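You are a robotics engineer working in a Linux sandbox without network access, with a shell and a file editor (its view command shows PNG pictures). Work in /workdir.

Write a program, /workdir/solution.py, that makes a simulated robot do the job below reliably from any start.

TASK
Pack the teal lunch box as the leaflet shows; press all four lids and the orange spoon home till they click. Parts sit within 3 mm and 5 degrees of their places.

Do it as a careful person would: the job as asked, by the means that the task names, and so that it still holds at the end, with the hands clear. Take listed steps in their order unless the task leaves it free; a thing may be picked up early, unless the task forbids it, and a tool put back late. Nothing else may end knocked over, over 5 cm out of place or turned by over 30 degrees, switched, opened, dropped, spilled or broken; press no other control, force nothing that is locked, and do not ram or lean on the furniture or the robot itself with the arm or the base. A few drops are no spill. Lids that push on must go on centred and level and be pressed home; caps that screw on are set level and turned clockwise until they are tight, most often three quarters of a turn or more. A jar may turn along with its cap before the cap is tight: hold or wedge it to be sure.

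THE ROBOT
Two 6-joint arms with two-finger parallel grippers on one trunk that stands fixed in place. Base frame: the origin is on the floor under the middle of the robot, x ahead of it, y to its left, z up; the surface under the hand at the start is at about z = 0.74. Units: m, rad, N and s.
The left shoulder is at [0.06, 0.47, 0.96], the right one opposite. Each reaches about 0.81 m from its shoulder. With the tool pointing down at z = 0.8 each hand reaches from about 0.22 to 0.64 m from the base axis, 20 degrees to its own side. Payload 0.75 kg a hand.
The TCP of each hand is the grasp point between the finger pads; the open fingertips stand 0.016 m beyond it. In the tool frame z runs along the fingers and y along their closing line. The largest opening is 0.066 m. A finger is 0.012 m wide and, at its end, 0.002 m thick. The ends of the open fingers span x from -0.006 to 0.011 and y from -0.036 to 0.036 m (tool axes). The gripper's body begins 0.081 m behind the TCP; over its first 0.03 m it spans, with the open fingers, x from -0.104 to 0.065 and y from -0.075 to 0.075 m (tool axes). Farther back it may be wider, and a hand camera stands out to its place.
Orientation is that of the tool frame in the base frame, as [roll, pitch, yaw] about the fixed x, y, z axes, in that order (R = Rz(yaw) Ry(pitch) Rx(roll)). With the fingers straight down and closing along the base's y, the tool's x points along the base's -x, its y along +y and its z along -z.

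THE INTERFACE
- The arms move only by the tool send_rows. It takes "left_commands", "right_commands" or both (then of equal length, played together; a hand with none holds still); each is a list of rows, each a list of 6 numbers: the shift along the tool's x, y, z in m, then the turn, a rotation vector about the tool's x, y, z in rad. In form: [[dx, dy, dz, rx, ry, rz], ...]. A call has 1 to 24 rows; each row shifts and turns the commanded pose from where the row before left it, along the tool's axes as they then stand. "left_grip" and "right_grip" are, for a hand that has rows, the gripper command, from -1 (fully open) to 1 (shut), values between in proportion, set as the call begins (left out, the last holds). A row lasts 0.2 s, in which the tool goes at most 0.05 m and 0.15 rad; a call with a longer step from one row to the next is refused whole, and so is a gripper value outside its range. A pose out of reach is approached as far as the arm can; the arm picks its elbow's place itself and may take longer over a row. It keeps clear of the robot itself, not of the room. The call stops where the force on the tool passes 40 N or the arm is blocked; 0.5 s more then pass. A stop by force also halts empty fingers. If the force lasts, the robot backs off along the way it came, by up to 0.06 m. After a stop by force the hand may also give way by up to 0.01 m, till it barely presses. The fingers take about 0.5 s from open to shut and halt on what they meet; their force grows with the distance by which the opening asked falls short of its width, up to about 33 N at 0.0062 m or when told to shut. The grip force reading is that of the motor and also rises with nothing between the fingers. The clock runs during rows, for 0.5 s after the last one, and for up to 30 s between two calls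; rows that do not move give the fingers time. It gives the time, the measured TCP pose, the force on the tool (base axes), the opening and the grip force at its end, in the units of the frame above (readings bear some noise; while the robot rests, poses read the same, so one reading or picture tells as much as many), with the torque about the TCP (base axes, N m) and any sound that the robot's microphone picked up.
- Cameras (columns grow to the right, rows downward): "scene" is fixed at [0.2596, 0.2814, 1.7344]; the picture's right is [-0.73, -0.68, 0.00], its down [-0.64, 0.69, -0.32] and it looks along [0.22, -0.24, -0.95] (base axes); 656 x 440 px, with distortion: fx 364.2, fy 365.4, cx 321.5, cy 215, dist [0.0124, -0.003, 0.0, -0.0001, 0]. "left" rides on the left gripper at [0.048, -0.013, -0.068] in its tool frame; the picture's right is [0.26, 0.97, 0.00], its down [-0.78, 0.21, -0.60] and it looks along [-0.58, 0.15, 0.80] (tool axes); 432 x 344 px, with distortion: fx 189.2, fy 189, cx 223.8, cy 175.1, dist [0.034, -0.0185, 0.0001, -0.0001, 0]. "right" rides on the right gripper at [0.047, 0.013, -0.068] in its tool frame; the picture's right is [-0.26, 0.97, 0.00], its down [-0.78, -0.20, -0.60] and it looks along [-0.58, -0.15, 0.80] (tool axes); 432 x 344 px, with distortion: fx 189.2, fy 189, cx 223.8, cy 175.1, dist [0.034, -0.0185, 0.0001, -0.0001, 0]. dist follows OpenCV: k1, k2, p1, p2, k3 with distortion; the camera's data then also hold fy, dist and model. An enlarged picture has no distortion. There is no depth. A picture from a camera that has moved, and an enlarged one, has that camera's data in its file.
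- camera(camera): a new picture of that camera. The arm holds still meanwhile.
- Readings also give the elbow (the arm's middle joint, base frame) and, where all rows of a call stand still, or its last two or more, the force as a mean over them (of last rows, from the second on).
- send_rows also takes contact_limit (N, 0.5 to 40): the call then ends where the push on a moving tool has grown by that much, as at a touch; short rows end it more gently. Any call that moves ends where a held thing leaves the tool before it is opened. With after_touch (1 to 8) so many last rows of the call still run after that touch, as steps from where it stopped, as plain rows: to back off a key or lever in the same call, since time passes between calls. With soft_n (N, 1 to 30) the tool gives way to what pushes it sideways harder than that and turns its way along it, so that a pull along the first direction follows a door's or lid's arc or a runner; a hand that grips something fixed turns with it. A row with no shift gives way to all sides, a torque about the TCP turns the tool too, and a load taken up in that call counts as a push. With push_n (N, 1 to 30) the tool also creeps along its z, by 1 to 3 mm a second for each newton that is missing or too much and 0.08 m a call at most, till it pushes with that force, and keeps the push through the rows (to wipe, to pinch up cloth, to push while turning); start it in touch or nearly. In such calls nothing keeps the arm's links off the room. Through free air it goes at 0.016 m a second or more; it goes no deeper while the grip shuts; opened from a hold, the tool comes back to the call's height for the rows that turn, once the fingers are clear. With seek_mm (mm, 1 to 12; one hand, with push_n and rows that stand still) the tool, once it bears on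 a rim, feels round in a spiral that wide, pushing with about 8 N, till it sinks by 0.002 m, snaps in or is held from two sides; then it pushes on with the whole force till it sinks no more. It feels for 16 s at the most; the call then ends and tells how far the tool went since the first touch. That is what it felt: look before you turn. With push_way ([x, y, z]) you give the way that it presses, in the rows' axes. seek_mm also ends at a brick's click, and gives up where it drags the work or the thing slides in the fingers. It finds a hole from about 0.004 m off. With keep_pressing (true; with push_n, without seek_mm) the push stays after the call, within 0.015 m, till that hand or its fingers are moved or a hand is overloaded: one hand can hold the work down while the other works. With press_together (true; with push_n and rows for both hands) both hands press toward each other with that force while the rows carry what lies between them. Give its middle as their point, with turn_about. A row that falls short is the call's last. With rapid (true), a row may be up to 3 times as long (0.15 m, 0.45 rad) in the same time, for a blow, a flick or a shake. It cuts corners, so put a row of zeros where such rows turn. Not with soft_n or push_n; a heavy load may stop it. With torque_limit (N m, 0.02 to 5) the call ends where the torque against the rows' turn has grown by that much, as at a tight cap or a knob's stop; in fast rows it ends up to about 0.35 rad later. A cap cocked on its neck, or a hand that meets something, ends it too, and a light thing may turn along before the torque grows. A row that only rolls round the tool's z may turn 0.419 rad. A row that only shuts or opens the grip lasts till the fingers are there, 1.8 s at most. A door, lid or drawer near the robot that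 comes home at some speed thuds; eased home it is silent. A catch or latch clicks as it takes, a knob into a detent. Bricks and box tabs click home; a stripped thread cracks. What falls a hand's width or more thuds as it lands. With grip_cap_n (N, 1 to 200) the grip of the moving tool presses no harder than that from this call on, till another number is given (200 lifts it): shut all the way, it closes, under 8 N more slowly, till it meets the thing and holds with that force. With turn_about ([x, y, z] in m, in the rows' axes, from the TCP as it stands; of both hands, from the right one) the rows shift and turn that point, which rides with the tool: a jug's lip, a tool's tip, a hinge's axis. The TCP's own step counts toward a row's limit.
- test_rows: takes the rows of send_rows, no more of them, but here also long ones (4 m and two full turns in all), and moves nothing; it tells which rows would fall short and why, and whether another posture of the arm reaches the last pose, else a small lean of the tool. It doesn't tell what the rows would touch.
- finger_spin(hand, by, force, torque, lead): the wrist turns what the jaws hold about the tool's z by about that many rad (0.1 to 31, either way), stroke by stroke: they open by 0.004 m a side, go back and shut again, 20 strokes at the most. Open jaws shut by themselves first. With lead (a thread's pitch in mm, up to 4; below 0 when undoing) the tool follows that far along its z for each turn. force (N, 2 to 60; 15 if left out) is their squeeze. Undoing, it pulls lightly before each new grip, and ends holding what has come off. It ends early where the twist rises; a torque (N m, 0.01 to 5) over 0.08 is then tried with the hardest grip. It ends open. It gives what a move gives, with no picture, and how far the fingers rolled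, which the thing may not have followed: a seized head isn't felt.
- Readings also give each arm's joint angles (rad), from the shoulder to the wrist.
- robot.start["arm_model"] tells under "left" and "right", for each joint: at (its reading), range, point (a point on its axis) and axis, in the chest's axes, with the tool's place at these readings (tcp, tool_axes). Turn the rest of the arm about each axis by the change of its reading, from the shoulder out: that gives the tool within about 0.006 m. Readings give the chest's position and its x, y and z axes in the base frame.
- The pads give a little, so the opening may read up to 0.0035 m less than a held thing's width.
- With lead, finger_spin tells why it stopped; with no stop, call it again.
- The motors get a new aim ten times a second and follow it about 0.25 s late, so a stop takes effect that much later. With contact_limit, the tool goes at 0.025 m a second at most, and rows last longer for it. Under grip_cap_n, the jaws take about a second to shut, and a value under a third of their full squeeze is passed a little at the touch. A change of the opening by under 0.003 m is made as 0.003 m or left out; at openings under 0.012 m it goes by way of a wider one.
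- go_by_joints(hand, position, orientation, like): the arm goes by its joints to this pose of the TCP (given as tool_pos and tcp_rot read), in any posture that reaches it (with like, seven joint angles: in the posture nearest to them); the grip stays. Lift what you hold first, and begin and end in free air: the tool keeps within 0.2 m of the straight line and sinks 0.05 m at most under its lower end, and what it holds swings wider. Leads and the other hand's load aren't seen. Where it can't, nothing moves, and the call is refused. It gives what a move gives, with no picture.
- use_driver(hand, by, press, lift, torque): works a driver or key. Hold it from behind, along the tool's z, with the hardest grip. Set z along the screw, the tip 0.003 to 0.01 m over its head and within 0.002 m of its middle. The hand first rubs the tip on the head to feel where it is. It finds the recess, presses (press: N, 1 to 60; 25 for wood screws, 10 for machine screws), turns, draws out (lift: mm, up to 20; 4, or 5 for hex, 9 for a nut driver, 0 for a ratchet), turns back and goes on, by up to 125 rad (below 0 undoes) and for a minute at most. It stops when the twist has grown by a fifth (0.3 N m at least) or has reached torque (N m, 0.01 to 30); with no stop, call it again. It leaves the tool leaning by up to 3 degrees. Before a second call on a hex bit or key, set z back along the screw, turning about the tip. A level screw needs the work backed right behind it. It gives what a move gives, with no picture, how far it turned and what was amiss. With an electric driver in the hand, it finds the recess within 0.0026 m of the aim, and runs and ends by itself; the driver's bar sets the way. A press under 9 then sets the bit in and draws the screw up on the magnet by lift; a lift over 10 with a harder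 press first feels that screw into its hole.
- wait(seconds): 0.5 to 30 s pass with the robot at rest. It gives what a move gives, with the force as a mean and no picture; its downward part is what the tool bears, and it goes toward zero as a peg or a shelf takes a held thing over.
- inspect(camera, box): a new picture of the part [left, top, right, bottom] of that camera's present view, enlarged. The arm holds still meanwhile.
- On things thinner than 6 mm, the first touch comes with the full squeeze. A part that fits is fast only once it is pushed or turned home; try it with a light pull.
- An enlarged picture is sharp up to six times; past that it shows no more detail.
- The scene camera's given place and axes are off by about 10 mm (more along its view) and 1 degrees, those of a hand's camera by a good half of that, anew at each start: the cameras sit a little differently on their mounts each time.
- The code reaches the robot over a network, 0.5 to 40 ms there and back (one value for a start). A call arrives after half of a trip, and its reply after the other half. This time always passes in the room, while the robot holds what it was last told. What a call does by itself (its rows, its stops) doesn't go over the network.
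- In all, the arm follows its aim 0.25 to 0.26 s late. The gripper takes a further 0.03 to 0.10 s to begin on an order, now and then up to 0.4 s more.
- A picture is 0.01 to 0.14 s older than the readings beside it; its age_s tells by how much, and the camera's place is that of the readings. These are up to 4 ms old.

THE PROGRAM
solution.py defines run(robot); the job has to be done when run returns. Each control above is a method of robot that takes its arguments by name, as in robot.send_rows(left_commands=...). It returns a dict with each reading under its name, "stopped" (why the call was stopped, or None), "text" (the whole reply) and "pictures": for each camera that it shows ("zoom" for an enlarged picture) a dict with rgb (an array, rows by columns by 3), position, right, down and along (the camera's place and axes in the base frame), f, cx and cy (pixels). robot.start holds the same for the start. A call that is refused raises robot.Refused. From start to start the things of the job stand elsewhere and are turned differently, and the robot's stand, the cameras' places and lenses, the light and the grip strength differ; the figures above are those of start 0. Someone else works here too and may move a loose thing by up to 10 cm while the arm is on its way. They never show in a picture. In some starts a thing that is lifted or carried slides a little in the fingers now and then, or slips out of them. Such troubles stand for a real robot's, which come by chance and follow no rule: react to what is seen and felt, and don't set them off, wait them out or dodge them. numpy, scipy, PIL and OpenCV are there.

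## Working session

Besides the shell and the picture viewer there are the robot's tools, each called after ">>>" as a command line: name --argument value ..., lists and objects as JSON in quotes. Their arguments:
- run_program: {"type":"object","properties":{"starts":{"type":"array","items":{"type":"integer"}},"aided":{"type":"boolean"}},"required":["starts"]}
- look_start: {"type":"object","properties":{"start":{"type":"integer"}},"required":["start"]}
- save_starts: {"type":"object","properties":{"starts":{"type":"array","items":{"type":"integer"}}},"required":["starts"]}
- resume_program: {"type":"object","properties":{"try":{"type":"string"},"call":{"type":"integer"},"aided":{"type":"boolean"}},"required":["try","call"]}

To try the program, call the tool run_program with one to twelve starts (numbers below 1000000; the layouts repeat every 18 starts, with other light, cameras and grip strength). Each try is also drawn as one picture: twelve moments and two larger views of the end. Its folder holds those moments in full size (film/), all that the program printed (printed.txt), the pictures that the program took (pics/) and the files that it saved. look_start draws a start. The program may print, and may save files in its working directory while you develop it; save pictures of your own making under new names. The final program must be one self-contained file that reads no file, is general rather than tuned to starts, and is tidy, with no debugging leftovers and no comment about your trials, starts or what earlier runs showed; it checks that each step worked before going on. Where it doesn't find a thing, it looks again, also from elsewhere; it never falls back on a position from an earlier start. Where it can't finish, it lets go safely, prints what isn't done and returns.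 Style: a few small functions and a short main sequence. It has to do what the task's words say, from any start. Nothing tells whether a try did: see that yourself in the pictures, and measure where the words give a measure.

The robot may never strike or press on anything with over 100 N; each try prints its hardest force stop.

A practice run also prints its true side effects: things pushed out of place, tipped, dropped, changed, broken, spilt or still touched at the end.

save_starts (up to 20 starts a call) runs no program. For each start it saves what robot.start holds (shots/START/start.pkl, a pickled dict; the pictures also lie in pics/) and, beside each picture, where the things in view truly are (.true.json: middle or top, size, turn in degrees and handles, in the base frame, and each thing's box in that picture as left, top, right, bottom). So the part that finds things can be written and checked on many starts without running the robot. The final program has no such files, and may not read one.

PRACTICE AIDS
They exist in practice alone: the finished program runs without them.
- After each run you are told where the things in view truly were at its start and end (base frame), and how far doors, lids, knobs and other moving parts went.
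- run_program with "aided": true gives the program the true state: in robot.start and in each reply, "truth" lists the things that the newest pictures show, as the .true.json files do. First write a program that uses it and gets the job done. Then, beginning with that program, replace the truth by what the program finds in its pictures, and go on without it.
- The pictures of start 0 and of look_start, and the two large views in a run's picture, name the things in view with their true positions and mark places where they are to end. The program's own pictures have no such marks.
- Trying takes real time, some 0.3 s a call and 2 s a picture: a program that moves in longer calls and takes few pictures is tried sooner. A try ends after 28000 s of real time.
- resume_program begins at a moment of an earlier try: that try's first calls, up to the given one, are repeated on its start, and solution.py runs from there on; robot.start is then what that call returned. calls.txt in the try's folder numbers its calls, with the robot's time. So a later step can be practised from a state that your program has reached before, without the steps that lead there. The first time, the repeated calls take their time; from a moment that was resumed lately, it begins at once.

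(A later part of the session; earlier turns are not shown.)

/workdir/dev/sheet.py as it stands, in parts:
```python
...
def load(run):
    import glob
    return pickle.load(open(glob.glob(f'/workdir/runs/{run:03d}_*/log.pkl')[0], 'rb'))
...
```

```bash
cd /workdir; cat dev/w.py; ./lg 013_start4 -q | cut -c1-220; echo ------; ./lg 013_start5 -q | cut -c1-220
```

```text
# offline helpers on top of the real sources
import sys, glob, pickle, time, json, os
sys.path.insert(0, '/workdir/dev')
from sheet import load, pic, mosaic, sheet
for f in sorted(glob.glob('/workdir/src/*.py')): exec(compile(open(f).read(), f, 'exec'))
exec(open('/workdir/dev/rec.py').read().replace("open('log.txt', 'w')", "sys.stdout").replace('def run(', 'def run_('))
def given(p): return pose(p['position'], Rotation.from_matrix(np.array([p['right'], p['down'], p['along']]).T).as_matrix())
draw = overlay
def ms(M): return ' '.join(f'{short(b.name)}:{m.share:.2f}/{m.count}' for b, m in M.items() if m.count)
def eul(m): return f'{apply(m, TIP) / MM} {Rotation.from_matrix(m[:3, :3] @ about_y(np.pi)).as_euler("yxz") / DEG}'
def true_bench(s):
    """a bench with the map filled from the truth of a saved start"""
    class F: start = pickle.load(open(f'/workdir/shots/{s}/start.pkl', 'rb'))
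    tr = json.load(open(glob.glob(f'/workdir/shots/{s}/pics/*scene.true.json')[0])); tr = tr if isinstance(tr, list) else tr.get('things', tr)
    b = Bench(F); jobs = list_jobs(b); tr = list(tr)
    for t in b.kit:
        x = next(x for x in tr if x['name'] == t.name); tr.remove(x)
        t.local = flat(*x['centre'][:2], TABLE + .004 * (t is not b.box), x['yaw'] * DEG); t.found = True
    tray = b.add('tray', tray_shape(268, 'dark'), 180); tray.local = jobs[0].thing.local @ at(0, -83, -4)
    board = b.add('board', tray_shape(228, 'wood'), 180)
    pots = np.mean([j.thing.pose[:3, 3] for j in jobs[3:6]], 0); y = wrap(yaw_of(jobs[9].thing.pose) + np.pi / 2, np.pi) - np.pi / 2
    board.local = flat(*pots[:2], TABLE, y) @ at(0, -133)
    for t, w, i in ((tray, 268, -1), (board, 228, 1)):
        t.found = True; u = b.add('surroundings', surroundings_shape(w, i)); u.parent, u.found = t, True
    return b, jobs
class Replay:
    """the looks of a run, with the map as it stood before each"""
    def __init__(s, run):
        s.L = pickle.load(open(f'/workdir/runs/{run}/log.pkl', 'rb')); s.S = pickle.load(open(f'/workdir/runs/{run}/states.pkl', 'rb'))
    def at(s, n, which=0):
        global TAP
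        e = [x for x in s.S if x[0] == n][which]; st = e[-1]
        class F: start = s.L[0][2]
        b = Bench(F); jobs = list_jobs(b)
        for nm in st['names'][len(b.kit):]:
            if nm == 'surroundings': b.add(nm, surroundings_shape(*((228, 1) if b.kit[-1].name == 'board' else (268, -1))))
            else: b.add(nm, tray_shape(*((228, 'wood') if nm == 'board' else (268, 'dark'))), 180)
        fr = b.kit + [f for h in b.hands for f in (h.tool, h.camera)]
        for h, d in zip(b.hands, st['hands']):
            h.__dict__.update(d); h.load = b.kit[d['load']] if d['load'] is not None else None; h.read = h.forward(h.q)
            for f, w in zip(h.fingers, (1, -1)): f.local = pose((0, w * h.width / 2, 0))
        for f, (l, p, fo) in zip(fr, st['frames']): f.local, f.parent, f.found = l, fr[p] if p is not None else None, fo
        P = {}
        for side in e[2]:
            h = getattr(b, side); r = [x[2] for x in s.L[:n] if x[0] == 'inspect' and x[1]['camera'] == side][-1]; P[h] = Picture(r['pictures']['zoom'], h.camera)
        class T: truth = ([x[2]['truth'] for x in s.L[:n] if x[2].get('truth')] or [[]])[-1]; log = []; time = 0
        TAP = T
        focus = b.kit[e[3]] if len(e) > 5 and e[3] is not None else None
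        return b, jobs, P, focus, {b.kit[k]: v for k, v in e[-2].items()}
def views(b, P, k=2): return [overlay(p, b.things() + h.fingers, b.scene(), k) for h, p in P.items()]
def save(ims, cols=2):
    w = min(864, 1728 // cols); ims = [cv2.resize(i, (w, w * 688 // 864), interpolation=cv2.INTER_AREA) for i in ims]
    while len(ims) % cols: ims.append(ims[0] * 0)
    cv2.imwrite('/workdir/pics/a.png', np.vstack([np.hstack(ims[i:i + cols]) for i in range(0, len(ims), cols)])[..., ::-1])
27 teal lunch box [510.7 153.3 740] -35
27 long divider [559.5 87 744] -138.6
27 short divider [577.1 -187.8 744] -89.2
27 short divider [575.2 -64.6 744] -87.1
27 green guacamole pot [604.2 347.1 744] 11.3
27 red salsa pot [607.1 494.3 744] 0.1
27 yellow queso pot [588.7 416.3 744] 0.3
27 green pot lid [505.3 418.1 744] 10.3
27 red pot lid [504.9 341.9 744] 0.3
27 yellow pot lid [507.5 493.2 744] 9.8
27 foil burrito [347.1 463.9 744] 89.6
27 foil burrito [422.9 464.8 744] 87.7
27 blue ice pack [335.2 351.7 744] -0.8
27 mandarin [421.2 350.7 744] 11.3
27 lunch box lid [344.4 -131.3 744] -89.5
27 orange spoon [464.2 -131.3 744] -89.9
27 board [459 421.1 740] -90.6
27 surroundings [459 421.1 740] -90.6
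27 tray [429.3 -130.6 740] -89.4
27 surroundings [429.3 -130.6 740] -89.4
27 choose_stand -> (array([510.7, 153.3]), -35, None) cpu 1.9
27 fetch green guacamole pot
27 choose_grip -> [0 0 26.9] [-24 0 0] cpu 0.1
41 lower True [1.2 -0.6 1.4 -0.1 0.2 0]
55 lower False [1.7 -0.1 12.6 0.8 -0.2 -0.4]
85 lower False [1.6 -1.5 13.7 0.3 -0.1 -0.2]
102 lower False [1 -1.2 13.7 0 0 1.1]
113 END [1.5 -1.5 1.4 -0.8 0.9 120.5] true [-69.6 45.3 -5] yaw 131 tilt [0] map-true [1 -1.4 1.8]
113 fetch yellow queso pot
113 choose_grip -> [0 0 27.8] [-35 0 0] cpu 0.1
123 lower True [-2.6 -0.7 -1.5 -0.2 0.5 -0.2]
154 lower True [-0.1 -1.1 -0.4 -0.1 0.2 0.3]
162 END [-0.5 -1.5 2 0.7 -0.3 29.8] true [71.3 44.5 -5] yaw 29 tilt [0] map-true [-1.8 -1.2 2.4]
162 fetch green pot lid
162 choose_grip -> [0 0 2.5] [0 0 0] cpu 0.1
177 lower True [-1.8 -0.5 -0.2 0.2 1 -0.6]
196 lower False [2.2 -1.1 7.2 0.5 -0.2 0.4]
201 !! {'heard': 'snap'} ['heard: snap']
202 press False [-4 3.2 -10.7 0.6 1 0.1] [([-0.3, 0.5, -0.1], [1.3, -1, 8.8]), ([-0.8, 1.4, -1.5], [1.2, -0.8, 18.4]), ([-4.1, 3.7, -10.8], [4.4, -3, 19.1]), ([-4.1, 3.3, -10.6], [-0.6, -0.7, 2.4])]
208 END [0.2 0.8 -1.5 -0.1 -1.7 -60] true [-69.3 43.7 13] yaw 67 tilt [0] map-true [-0.2 0.4 -0.2]
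208 fetch yellow pot lid
208 choose_grip -> [0 0 5.2] [-35 0 0] cpu 0.1
229 lower True [1.6 -1.6 0.7 -0.3 0.3 -0.5]
259 lower True [1.5 -1.1 3 -0.3 0.1 0.2]
262 !! {'heard': 'snap'} ['heard: snap']
264 !! {'stopped': 'stopped in row 4 (left hand): the force on the tool passed its limit at 40 N (the readings are from after the stop); the commanded pose is now the measured one', 'stops so far': '1, the hardest at 40 
265 press False [-27.6 -12.8 -38.6 -9.2 9.9 3.8] [([-0.8, 2.5, -3.1], [5.2, -1, 14.5]), ([-0.9, 3.6, -4.7], [7.5, 1.6, 28]), ([-27.8, -11.6, -37], [-4.6, 1.2, 0.8]), ([-27.7, -12.7, -38.4], [1.6, -6.1, -0.4])]
271 END [0.8 1.1 0.2 -0.8 0.1 45.1] true [71.2 44.5 13] yaw 82 tilt [0] map-true [-0.6 -0.6 2.2]
271 cpu 63.6
------
30 lower True [0.6 -1.9 1.1 -0.1 -0.1 0.3]
35 find_again teal lunch box
38 fetch foil burrito
38 choose_grip -> [0 0 15] [0 24 0] cpu 0.1
44 find_again foil burrito
47 TROUBLE the foil burrito had been moved
47 fetch foil burrito
47 choose_grip -> [0 0 16] [-12 -24 0] cpu 0.1
58 lower True [-0.2 0.3 0.7 0 0.3 -0.1]
74 lower False [-0.1 -0.2 37.6 0.5 0.4 0.1]
88 lower False [-2 0.7 40 0.8 0.5 -0.2]
105 lower True [-2.9 -0.1 4.3 0.4 0.9 -0.1]
113 END [0.2 -1.4 2 0.4 0 -1.1] true [-56 -57 -7] yaw -1 tilt [2, 1] map-true [3.2 1 2.4]
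113 fetch foil burrito
113 choose_grip -> [0 0 15] [0 0 0] cpu 0.1
123 lower True [0.5 -1.5 0.1 -0.4 -0.2 0.7]
139 lower True [-1.8 0.9 1.4 0.9 0.2 0.1]
147 END [-2.2 -0.9 2.2 0.3 -0.8 0.3] true [-57.2 -13 -7] yaw -0 tilt [2, 2] map-true [1.8 1 2.6]
147 fetch blue ice pack
147 choose_grip -> [0 0 38] [-12 0 0] cpu 0.1
157 lower True [-2.5 1.5 -1.6 0.1 0.2 0.1]
175 lower True [-0.1 1.1 1.5 0.8 -0.1 -0.7]
183 END [-0.8 0.4 -0.1 -1.4 0.6 -0.6] true [21.5 -31.4 -3] yaw -91 tilt [0] map-true [-0.1 -0.6 0.8]
183 fetch mandarin
183 choose_grip -> [0 0 15.9] [-24 0 0] cpu 0.1
194 lower True [0.3 -0.2 0 0 0.5 -0.3]
215 lower True [3.3 -0.6 1.1 0.2 -0.1 0.4]
223 END [-0.2 4.2 0.8 -0.3 -0.1 -14.9] true [74.5 -29.3 -7] yaw 15 tilt [0] map-true [0.3 0.6 1.7]
223 cpu 55.1
```

```bash
cd /workdir; ./lg 013_start15 | cut -c1-250 | head -50; ./show 013_start15 2 63l 63r 71l 75l
```

```text
17 look r [-0.5 5.2 1.4 -0.4 -0.8 0.4] tealunbox:.87/71
17 look r [0 0.1 0.1 0 0 0] tealunbox:.87/71
19 look r [11.4 -7.2 -3.7 1.4 1.2 0.1] tealunbox:.87/73
19 look r [0.3 0 -0.3 0 0.1 0] tealunbox:.86/73
19 seek -> True cpu 5
19 teal lunch box [488.3 -15.8 740] 169.1
19 long divider [517.5 -295.7 744] -95.3
19 short divider [351.1 -279.8 744] 84.8
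19 short divider [566.6 -358.9 744] -95.2
19 green guacamole pot [556.6 174 744] -0.1
19 red salsa pot [563 331.1 744] 0
19 yellow queso pot [553.6 249.6 744] 11.4
19 green pot lid [470 246.2 744] 10.1
19 red pot lid [472.8 170.3 744] 0.1
19 yellow pot lid [466.9 322.2 744] 0.1
19 foil burrito [376.8 265.1 744] 142.7
19 foil burrito [271.5 268.1 744] 86.2
19 blue ice pack [301.3 171.1 744] 2
19 mandarin [388.3 175.1 744] 11.4
19 lunch box lid [352.6 -279.4 744] -95.2
19 orange spoon [471.6 -290.9 744] -95.2
19 board [423.5 246.7 740] -87.9
19 surroundings [423.5 246.7 740] -87.9
19 tray [436.8 -287.4 740] -94.9
19 surroundings [436.8 -287.4 740] -94.9
19 choose_stand -> (array([488.3, -15.8]), 169, ('right', '[112.5 48 48] [0 0 -90]', array([404.3, 24.2]), 175)) cpu 1.9
22 look r [-8.1 -2 2 -1.4 -0.6 -0.7] tealunbox:.81/106
27 look r [0.1 0.1 0 0.1 0.1 0] tealunbox:.77/73
29 lower True [0.2 0.2 -0.9 -0.1 0.1 0.4]
30 grip r 0 -> 2.6 31.5
34 find_again teal lunch box
37 look l [-0.1 1.3 4.1 -0.5 -0.2 0.7]
37 look l [0.1 0 0 0 0 0] tealunbox:.91/104
37 seek -> True cpu 1.6
37 fetch lunch box lid
37 choose_grip -> [0 0 13.9] [-24 5 180] cpu 0.1
39 look l [-0.2 0.4 0.4 0 0 0.8] tealunbox:.80/242
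42 look r [3.2 8.8 0.9 1.2 -0.5 -0.2] tealunbox:.48/105 lunboxlid:.74/186
52 look r [1.2 -1 -0.1 0.5 0.6 0] tealunbox:.54/106 lunboxlid:.75/191
58 lower True [-0.7 2.1 0.7 0.1 0.6 0.5]
59 grip r 0 -> 16.1 30.7
60 deliver lunch box lid
60 choose_seat -> (0, np.float64(0)) cpu 0
63 look l [0.1 0.3 -0.3 0.2 0.1 0.1] r [1.2 -2 -2.4 0.1 -0.2 -0.8] tealunbox:.21/118 lunboxlid:.64/417
63  in box [-4.8 6.4 70.9 -3.1 0.3 -1] tilt [3] map-true [-1.1 2.5 -0.5]
71 look l [1.2 0.3 2.2 0.1 0.4 0.1] r [-1.7 2.1 1.3 -0.2 0 -0.2] tealunbox:.93/95 lunboxlid:.65/404
71  in box [3.7 -5.8 62.9 -0.1 0.1 0.1] tilt [0] map-true [3.4 -2.8 0.5]
75 look l [-0.3 0.1 -0.6 -0.1 -0.2 0] r [-0.1 0.4 0.4 0 0 0] tealunbox:.92/102 lunboxlid:.67/422
75  in box [3.2 -5.2 61.7 -0.2 0.1 0.1] tilt [0] map-true [7.6 -7.6 1.3]
80 look l [-0.2 0.1 -0.4 0 -0.1 0] r [-0.1 0.1 0 -0.1 0 0] tealunbox:.91/100 lunboxlid:.65/421
```

View /workdir/pics/a.png

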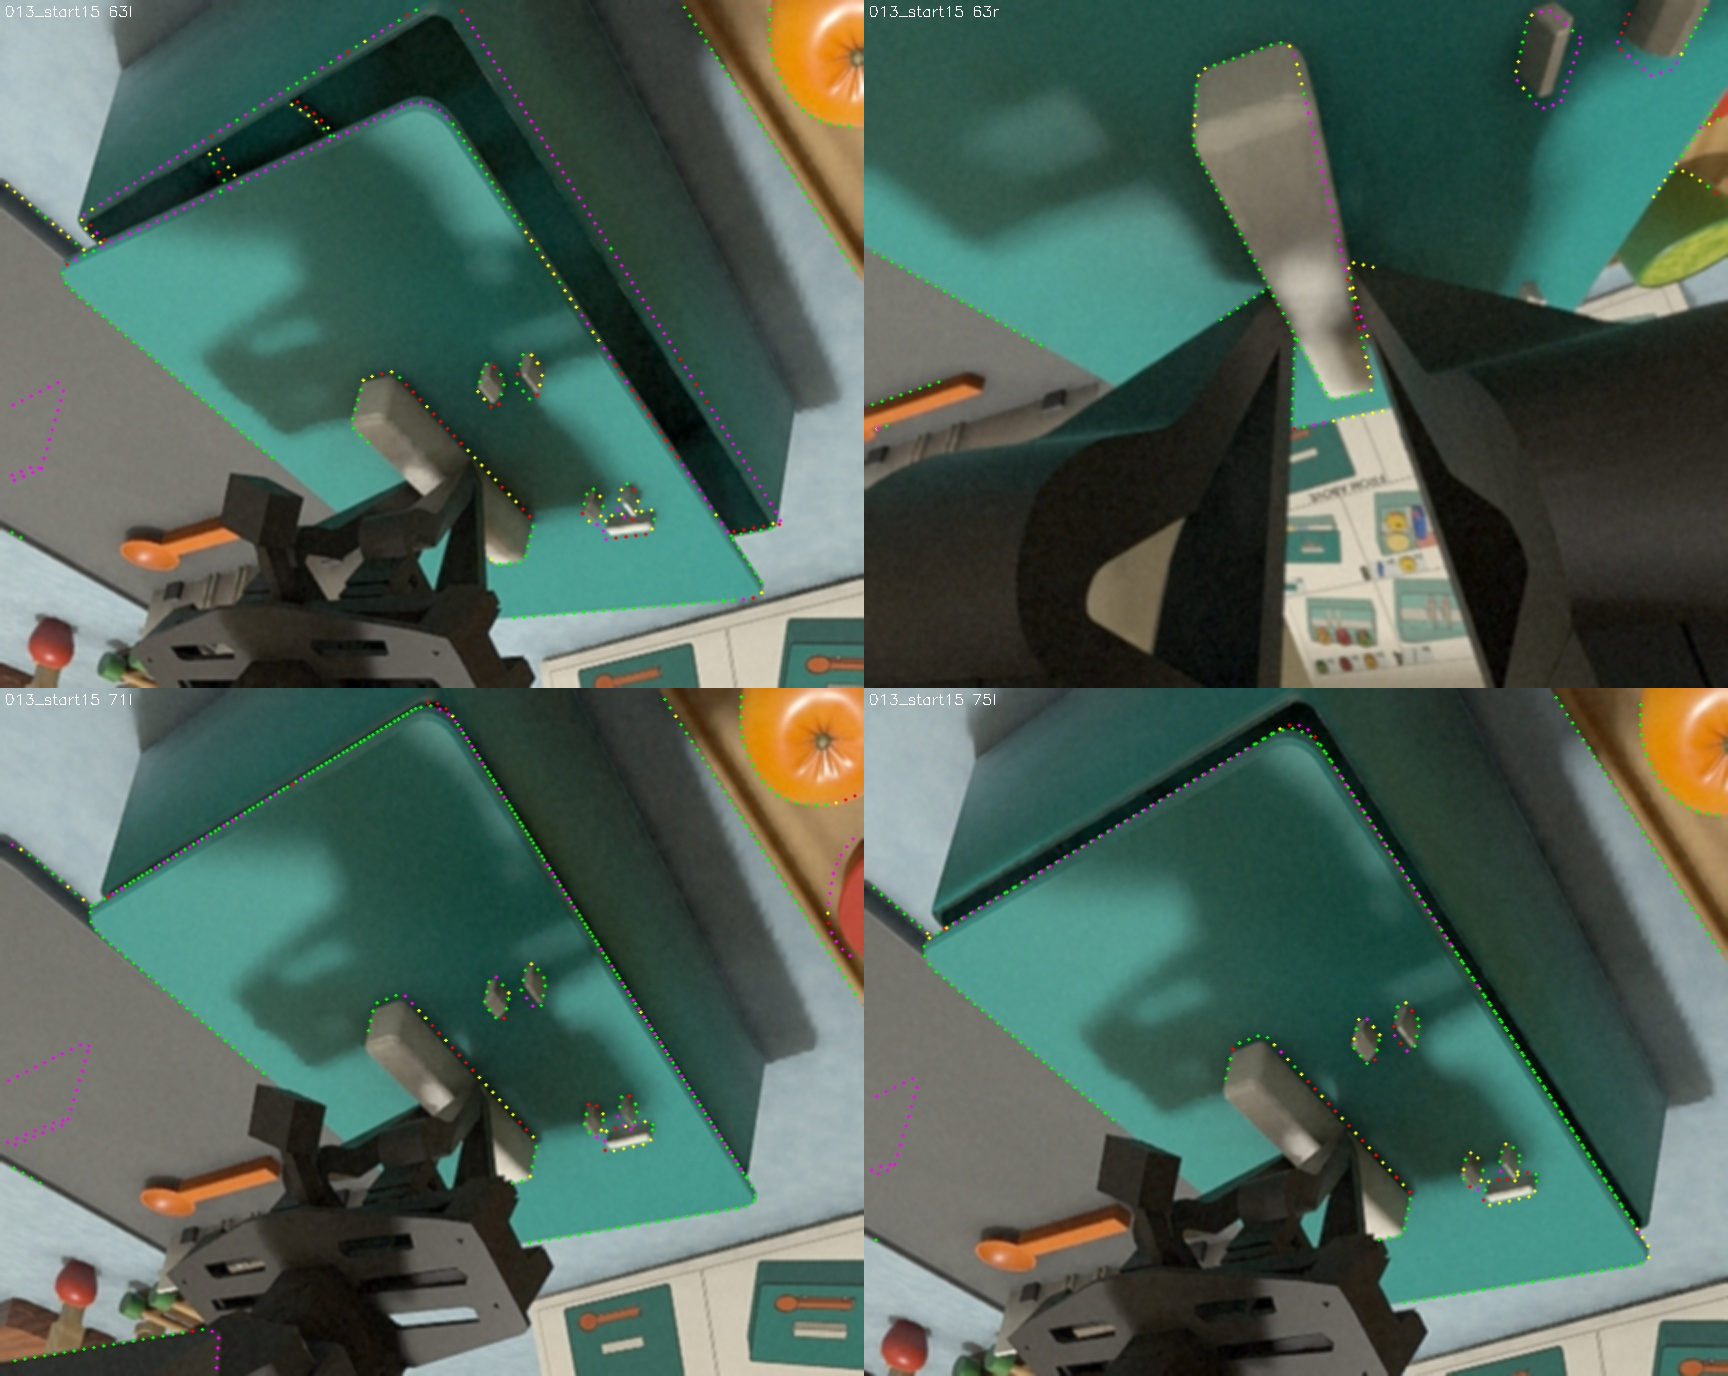

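View /workdir/start0/pics/000_scene.png

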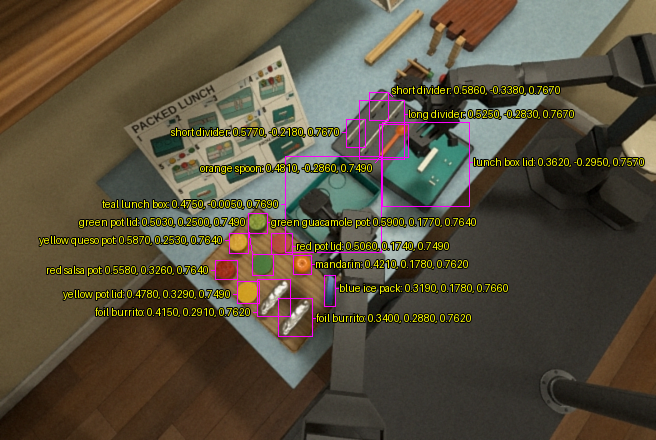

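```bash
cd /workdir; ls runs/013_start4 | tr '\n' ' '; ls runs/013_start5 | tr '\n' ' '; ./lg 013_start4 41 113 | cut -c1-200; ./lg 013_start5 58 147 | cut -c1-200
```

```text
calls.txt film film.png log.pkl log.txt pics printed.txt solution.py states.pkl v0005l.jpg v0007r.jpg v0009l.jpg v0011l.jpg v0013r.jpg v0015r.jpg v0017r.jpg v0019r.jpg v0021r.jpg v0023r.jpg v0025r.jpg v0027r.jpg v0029r.jpg v0032l.jpg v0037l.jpg v0046l.jpg v0046r.jpg v0050l.jpg v0050r.jpg v0054l.jpg v0054r.jpg v0057l.jpg v0057r.jpg v0060l.jpg v0060r.jpg v0064l.jpg v0064r.jpg v0070l.jpg v0070r.jpg v0077l.jpg v0077r.jpg v0084l.jpg v0084r.jpg v0087l.jpg v0087r.jpg v0090l.jpg v0090r.jpg v0094l.jpg v0094r.jpg v0098l.jpg v0098r.jpg v0101l.jpg v0101r.jpg v0104l.jpg v0104r.jpg v0107l.jpg v0107r.jpg v0113l.jpg v0113r.jpg v0116l.jpg v0121l.jpg v0128l.jpg v0128r.jpg v0138l.jpg v0138r.jpg v0153l.jpg v0153r.jpg v0156l.jpg v0156r.jpg v0162l.jpg v0162r.jpg v0165l.jpg v0172l.jpg v0182l.jpg v0182r.jpg v0188l.jpg v0188r.jpg v0195l.jpg v0195r.jpg v0198l.jpg v0198r.jpg v0208l.jpg v0208r.jpg v0211l.jpg v0226l.jpg v0234l.jpg v0234r.jpg v0240l.jpg v0240r.jpg v0247l.jpg v0247r.jpg v0254l.jpg v0254r.jpg v0258l.jpg v0258r.jpg v0261l.jpg v0261r.jpg v0271l.jpg v0271r.jpg calls.txt film film.png log.pkl log.txt pics printed.txt solution.py states.pkl v0005l.jpg v0007r.jpg v0009l.jpg v0011l.jpg v0013r.jpg v0015r.jpg v0017r.jpg v0020l.jpg v0027l.jpg v0038l.jpg v0040r.jpg v0043l.jpg v0047l.jpg v0050l.jpg v0056l.jpg v0063l.jpg v0063r.jpg v0068l.jpg v0068r.jpg v0072l.jpg v0072r.jpg v0076l.jpg v0076r.jpg v0079l.jpg v0079r.jpg v0083l.jpg v0083r.jpg v0086l.jpg v0086r.jpg v0090l.jpg v0090r.jpg v0093l.jpg v0093r.jpg v0096l.jpg v0096r.jpg v0101l.jpg v0101r.jpg v0107l.jpg v0107r.jpg v0113l.jpg v0113r.jpg v0116l.jpg v0121l.jpg v0128l.jpg v0128r.jpg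 v0132l.jpg v0132r.jpg v0135l.jpg v0135r.jpg v0141l.jpg v0141r.jpg v0147l.jpg v0147r.jpg v0150l.jpg v0155l.jpg v0162l.jpg v0162r.jpg v0166l.jpg v0166r.jpg v0171l.jpg v0171r.jpg v0177l.jpg v0177r.jpg v0183l.jpg v0183r.jpg v0186l.jpg v0192l.jpg v0199l.jpg v0199r.jpg v0204l.jpg v0204r.jpg v0211l.jpg v0211r.jpg v0217l.jpg v0217r.jpg v0223l.jpg v0223r.jpg 41 lower True [1.2 -0.6 1.4 -0.1 0.2 0]
42 grip l 0 -> 48.6 28.5
43 deliver green guacamole pot
43 choose_seat -> (120, np.float64(0)) cpu 0
46 look l [-7.9 0.1 -2.9 -0.3 -0.7 -0.6] r [0.3 0.4 0.9 0.1 -0.2 -0.1] tealunbox:.77/459 greguapot:.25/105
46  in box [-77.8 43 73.5 -0.4 -0.4 119.4] tilt [3] map-true [-0.4 1.2 12.6]
50 look l [0.9 -0.4 -0.2 -0.3 0.5 0.3] r [0.1 -0.6 0 0.1 0.1 -0.2] tealunbox:.75/365 greguapot:.13/97
50  in box [-68.5 44.8 27.4 -0.8 0.8 120.9] tilt [3] map-true [-0.7 1.6 12.5]
54 look l [-0.5 0.3 -0.2 0 -0.1 -0.1] r [0.1 -0.3 0 0 0 0.1] tealunbox:.75/303 greguapot:.11/96
54  in box [-70.6 45.5 17.1 0 -0.5 119.4] tilt [2] map-true [-0.8 0.8 12.2]
55 lower False [1.7 -0.1 12.6 0.8 -0.2 -0.4]
57 look l [-0.7 -0.1 0.2 0 -0.2 0] r [-0.2 -0.4 0.1 0.1 0 0] tealunbox:.76/294 greguapot:.18/95
57  in box [-69 45.5 15.7 0.7 -0.8 119.7] tilt [0] map-true [0.1 0.1 11.8]
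60 look l [0.5 0 -0.2 0 0.3 0.2] r [-0.2 0.3 -0.1 -0.1 0 -0.1] tealunbox:.76/361 greguapot:.10/96
60  in box [-69.3 45 30.6 0.9 -0.2 119.7] tilt [1] map-true [-0.7 0.5 11.7]
64 look l [0.1 0 -0.1 -0.1 0.2 0] r [0.1 0.3 0 -0.1 0 0] tealunbox:.76/370 greguapot:.19/97
64  in box [-70.3 45.2 31.6 0.4 -0.2 119.4] tilt [1] map-true [-0.4 0.5 11.7]
70 look l [0.3 -2.1 0.4 0.2 -0.5 0.3] r [-0.2 0.3 -0.4 0 0 -0.1] tealunbox:.74/298 greguapot:.15/94
70  in box [-67.7 43.3 16.5 -0.2 -1 120.4] tilt [1] map-true [2 -1.5 12.6]
77 look l [0.2 -1.6 1.1 0 0.3 0.2] r [0.3 -0.5 -0.2 0 0 0.2] tealunbox:.74/305 greguapot:.10/95
77  in box [-68.5 43.7 18 0 0.6 119.9] tilt [1] map-true [1.7 0.7 13.1]
84 look l [-0.3 -0.9 0.9 -0.1 0.2 0.1] r [0.3 -0.3 -0.1 0 0 0.2] tealunbox:.75/299 greguapot:.14/95
84  in box [-68.1 44.1 17.8 0.1 -0.1 119.7] tilt [0] map-true [2 0.9 12.9]
85 lower False [1.6 -1.5 13.7 0.3 -0.1 -0.2]
87 look l [-0.7 -1.9 0.5 -0.1 -0.4 0.2] r [-0.2 0.2 0.1 0 0 -0.1] tealunbox:.72/297 greguapot:.12/94
87  in box [-67.4 42.6 17 -0.1 -0.7 120.2] tilt [0] map-true [1.8 -1.2 13.1]
90 look l [-0.3 -0.4 0.3 -0.1 -0.2 -0.1] r [0 -0.2 -0.2 0 0 0] tealunbox:.74/294 greguapot:.10/93
90  in box [-67.1 42.6 17.1 -0.2 -0.8 120.1] tilt [0] map-true [2 -1.3 13.2]
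94 look l [-0.6 0.8 0.1 0.2 0 0.1] r [0.1 1.4 0.3 -0.1 -0.1 -0.1] tealunbox:.76/363 greguapot:.13/97
94  in box [-72.8 44.8 31.3 0.4 0.3 119.9] tilt [1] map-true [0.2 1.1 11.4]
98 look l [0.1 -1.5 1.3 -0.3 -0.3 0.1] r [0.3 0.5 -0.4 0 0 0.1] tealunbox:.75/307 greguapot:.12/95
98  in box [-68.5 43.2 17.3 -0.6 0 120.5] tilt [1] map-true [2 -0.8 13.4]
101 look l [-0.4 -0.8 0.1 0.1 0 0] r [-0.3 -0.9 0.1 0 0 0] tealunbox:.74/306 greguapot:.09/95
101  in box [-69.2 44 17.1 -0.6 0 120.9] tilt [1] map-true [3.3 -0.2 13.2]
102 lower False [1 -1.2 13.7 0 0 1.1]
104 look l [-0.3 -0.3 0.1 -0.1 0.1 0] r [-0.3 -0.3 0.1 0 -0.1 0] tealunbox:.75/303 greguapot:.16/95
104  in box [-68.7 44.4 16.7 0 0.1 121] tilt [0] map-true [2.5 0.3 12.8]
107 look l [-0.1 0 -0.3 0.1 0 -0.1] r [0.1 -0.7 -0.1 0 0 0.1] tealunbox:.75/304 greguapot:.13/94
107  in box [-67.9 45.2 16.5 0 -0.1 120.8] tilt [0] map-true [2.5 0.4 12.6]
113 look l [-1.1 1.4 -0.9 0.3 -0.1 0] r [0.5 0.1 0.1 -0.1 0 0.1] tealunbox:.74/477 greguapot:.57/110
113 END [1.5 -1.5 1.4 -0.8 0.9 120.5] true [-69.6 45.3 -5] yaw 131 tilt [0] map-true [1 -1.4 1.8]
113 fetch yellow queso pot
113 choose_grip -> [0 0 27.8] [-35 0 0] cpu 0.1
58 lower True [-0.2 0.3 0.7 0 0.3 -0.1]
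59 grip l 0 -> 37.4 4.9
60 deliver foil burrito
60 choose_seat -> (0, np.float64(0)) cpu 0
63 look l [2.3 0.3 -4.4 0.1 -0.1 0.1] r [-0.5 0 -1.8 -0.2 0.2 0.1] tealunbox:.75/312 foibur:.65/143
63  in box [-61.1 -52.4 76.4 -0.3 1.8 0] tilt [2, 3] map-true [-0.5 0.7 4.5]
68 look l [-0.1 0 0.5 0 0 0.1] r [-0.1 0 -0.1 0 0 0] tealunbox:.71/269 foibur:.55/142
68  in box [-53 -53 61.2 0.4 0.9 -0.2] tilt [2, 3] map-true [-0.7 0.8 4.3]
72 look l [-0.1 0 0 0 -0.1 0.1] r [-0.5 -0.1 0.1 0 0 0] tealunbox:.68/257 foibur:.67/139
72  in box [-52.8 -54.8 60.7 0.2 0.2 -0.1] tilt [2, 3] map-true [-0.8 1.2 4.8]
74 lower False [-0.1 -0.2 37.6 0.5 0.4 0.1]
76 look l [0.3 0.2 -0.6 -0.1 0.1 -0.2] r [0.5 0.2 -0.3 0 -0.1 0.1] tealunbox:.72/334 foibur:.69/142 foibur:.35/16
76  in box [-52.5 -54.6 40 -0.2 1.5 0] tilt [2, 2] map-true [0 0.5 5.1]
79 look l [-0.2 -0.3 0.5 0.1 0.1 0] r [0.1 0 0 0 0 0] tealunbox:.71/271 foibur:.56/142
79  in box [-54 -52.5 58.5 -0.2 3 -0.7] tilt [2, 2] map-true [0.9 0.6 5.6]
83 look l [0 -0.2 -0.2 0.1 0 -0.1] r [0.4 -0.1 0.3 0 0 0.1] tealunbox:.70/256 foibur:.70/139
83  in box [-52.5 -55.3 60.5 0.1 0.4 -0.2] tilt [2, 3] map-true [0.6 0.7 5.6]
86 look l [0.1 -0.1 -0.1 0 0 0] r [0 0 -0.1 0 0 0] tealunbox:.72/262 foibur:.71/141
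86  in box [-53.2 -54.4 61.1 0.3 1 0] tilt [2, 4] map-true [0.1 0.5 6.2]
88 lower False [-2 0.7 40 0.8 0.5 -0.2]
90 look l [0.2 0.6 -0.5 -0.1 0 0] r [-0.1 -0.1 -0.1 0 0 0] tealunbox:.71/311 foibur:.73/142 foibur:.29/17
90  in box [-54.1 -56.4 41.2 -0.6 0.4 -0.2] tilt [2, 2] map-true [0 0.8 5.3]
93 look l [-0.1 0.2 0.5 0 0 0] r [-0.1 -0.1 0.1 0 0 0] tealunbox:.70/269 foibur:.55/142
93  in box [-55.5 -55.5 62.5 0.1 0.4 -0.1] tilt [2, 8] map-true [0.6 1.5 8.6]
96 look l [-0.2 -0.7 0.1 -0.1 0 0] r [0.3 0.2 0.2 0 0 0] tealunbox:.69/256 foibur:.56/140
96  in box [-54 -55.7 60.8 0.5 1.6 -0.6] tilt [2, 8] map-true [1.5 1.2 9.9]
101 look l [-0.1 0.2 0 0.1 0.1 0] r [0.2 -0.2 0.1 0 0 0] tealunbox:.72/252 foibur:.61/139
101  in box [-53.6 -55.7 59.8 -0.1 0.2 -0.9] tilt [2, 8] map-true [0.4 0.4 8.9]
105 lower True [-2.9 -0.1 4.3 0.4 0.9 -0.1]
107 look l [1.8 3 -0.2 0 -0.2 0.1] r [-0.2 -0.3 -0.4 0 0 0] tealunbox:.66/357 foibur:.73/117
107  in box [-57.1 -52.6 5.6 -1.1 -1.1 -0.7] tilt [2, 15] map-true [-1.4 1.7 1.7]
113 look l [0.4 0.2 2 0.2 0.1 -0.4] r [0.7 0.1 0.1 0 0 0.1] tealunbox:.76/377 foibur:.89/106 foibur:.25/20
113 END [0.2 -1.4 2 0.4 0 -1.1] true [-56 -57 -7] yaw -1 tilt [2, 1] map-true [3.2 1 2.4]
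113 fetch foil burrito
113 choose_grip -> [0 0 15] [0 0 0] cpu 0.1
116 look l [4.5 5.2 -1.2 0.6 -0.3 0.2] tealunbox:.78/56 foibur:.87/83
121 look l [-0.1 -0.5 -0.5 -0.3 -0.1 0] tealunbox:.89/31 foibur:.82/100
123 lower True [0.5 -1.5 0.1 -0.4 -0.2 0.7]
124 grip l 0 -> 34.9 4.4
125 deliver foil burrito
125 choose_seat -> (0, np.float64(0)) cpu 0
128 look l [3.2 -1.7 -1.8 -0.3 -0.2 -0.2] r [-0.4 0 0 0 0 0] tealunbox:.75/414 foibur:.68/73 foibur:.67/136
128  in box [-57.7 -12.6 77.7 -0.8 1 -0.2] tilt [3, 1] map-true [-0.2 -0.3 4.8]
132 look l [0 0.2 -0.2 0 0.1 0.1] r [-0.1 -0.1 0.1 0 0 0] tealunbox:.77/375 foibur:.76/71 foibur:.74/137
132  in box [-51.8 -9.6 59.8 0 0.2 -0.2] tilt [2, 1] map-true [-0.6 -0.5 4.9]
135 look l [0.1 -0.1 0.2 0 0 0] r [-0.1 0 0.1 0 0 0] tealunbox:.74/382 foibur:.71/72 foibur:.72/137
135  in box [-53.2 -11.1 60.8 -0.1 0.6 0] tilt [2, 1] map-true [0.2 0 5.8]
139 lower True [-1.8 0.9 1.4 0.9 0.2 0.1]
141 look l [0.6 0.1 -0.8 -0.4 -0.2 0.5] r [0 0 -0.1 0 0 0] tealunbox:.79/212 foibur:.77/57 foibur:.68/132
141  in box [-54.5 -12.9 6.6 0.3 0.5 0.8] tilt [1, 1] map-true [0.9 0 2.7]
147 look l [0.8 0.5 -0.2 0.1 0.6 -0.7] r [-0.1 0.1 -0.1 0 0 0.1] tealunbox:.75/418 foibur:.83/97 foibur:.76/134
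147 END [-2.2 -0.9 2.2 0.3 -0.8 0.3] true [-57.2 -13 -7] yaw -0 tilt [2, 2] map-true [1.8 1 2.6]
147 fetch blue ice pack
147 choose_grip -> [0 0 38] [-12 0 0] cpu 0.1
```

```bash
cd /workdir; ./show 013_start4 3 37l 46l 46r 013_start5:56l 013_start5:72l 013_start5:72r; ./p <<'EOF'
from w import *
L = pickle.load(open('/workdir/runs/013_start4/log.pkl','rb'))
for i in range(36,48):
    n,kw,r,t = L[i]
    tr=[x for x in (r.get('truth') or []) if x['name'].startswith('green gua')]
    print(i,n,{k:(v if 'comm' not in k else len(v)) for k,v in kw.items()}, r.get('left_tool_pos'), r.get('left_grip_width'), r.get('left_grip_force'), tr and (tr[0]['centre'], tr[0].get('tilt')))
EOF
```

```text
36 inspect {'camera': 'left', 'box': [0, 0, 432, 344]} None None None ([0.587, 0.34, 0.764], 0)
37 send_rows {'left_commands': 4} [0.5822, 0.3368, 0.8032] 0.066 0.1 ([0.587, 0.34, 0.764], 0)
38 send_rows {'left_commands': 10} [0.5838, 0.3361, 0.7915] 0.066 0.0 ([0.587, 0.34, 0.764], 0)
39 send_rows {'left_commands': 3, 'grip_cap_n': 200, 'left_grip': -0.7987421383647797} [0.585, 0.3361, 0.792] 0.059 0.1 ([0.587, 0.34, 0.764], 0)
40 send_rows {'left_commands': 2} [0.5839, 0.3359, 0.7861] 0.059 0.1 ([0.587, 0.34, 0.764], 0)
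41 send_rows {'left_commands': 3, 'grip_cap_n': 200, 'left_grip': 1.0} [0.5844, 0.336, 0.7862] 0.0486 28.5 ([0.588, 0.34, 0.764], 0)
42 send_rows {'left_commands': 7} [0.5855, 0.3354, 0.8091] 0.0485 27.4 ([0.587, 0.34, 0.774], 0)
43 send_rows {'left_commands': 22} [0.4623, 0.2255, 0.8586] 0.0485 27.1 ([0.46, 0.226, 0.821], 3)
44 inspect {'camera': 'left', 'box': [0, 0, 432, 344]} None None None ([0.46, 0.226, 0.821], 3)
45 inspect {'camera': 'right', 'box': [152, 0, 304, 121]} None None None ([0.46, 0.226, 0.821], 3)
46 send_rows {'left_commands': 6} [0.469, 0.2245, 0.8213] 0.0485 27.3 ([0.467, 0.225, 0.784], 3)
47 send_rows {'left_commands': 10} [0.4714, 0.2221, 0.8127] 0.0485 27.3 ([0.469, 0.222, 0.775], 3)
```

```bash
cd /workdir; ./show 013_start4 3 37l 46l 46r 013_start5:56l 013_start5:72l 013_start5:72r
```

```text
(no output)
```

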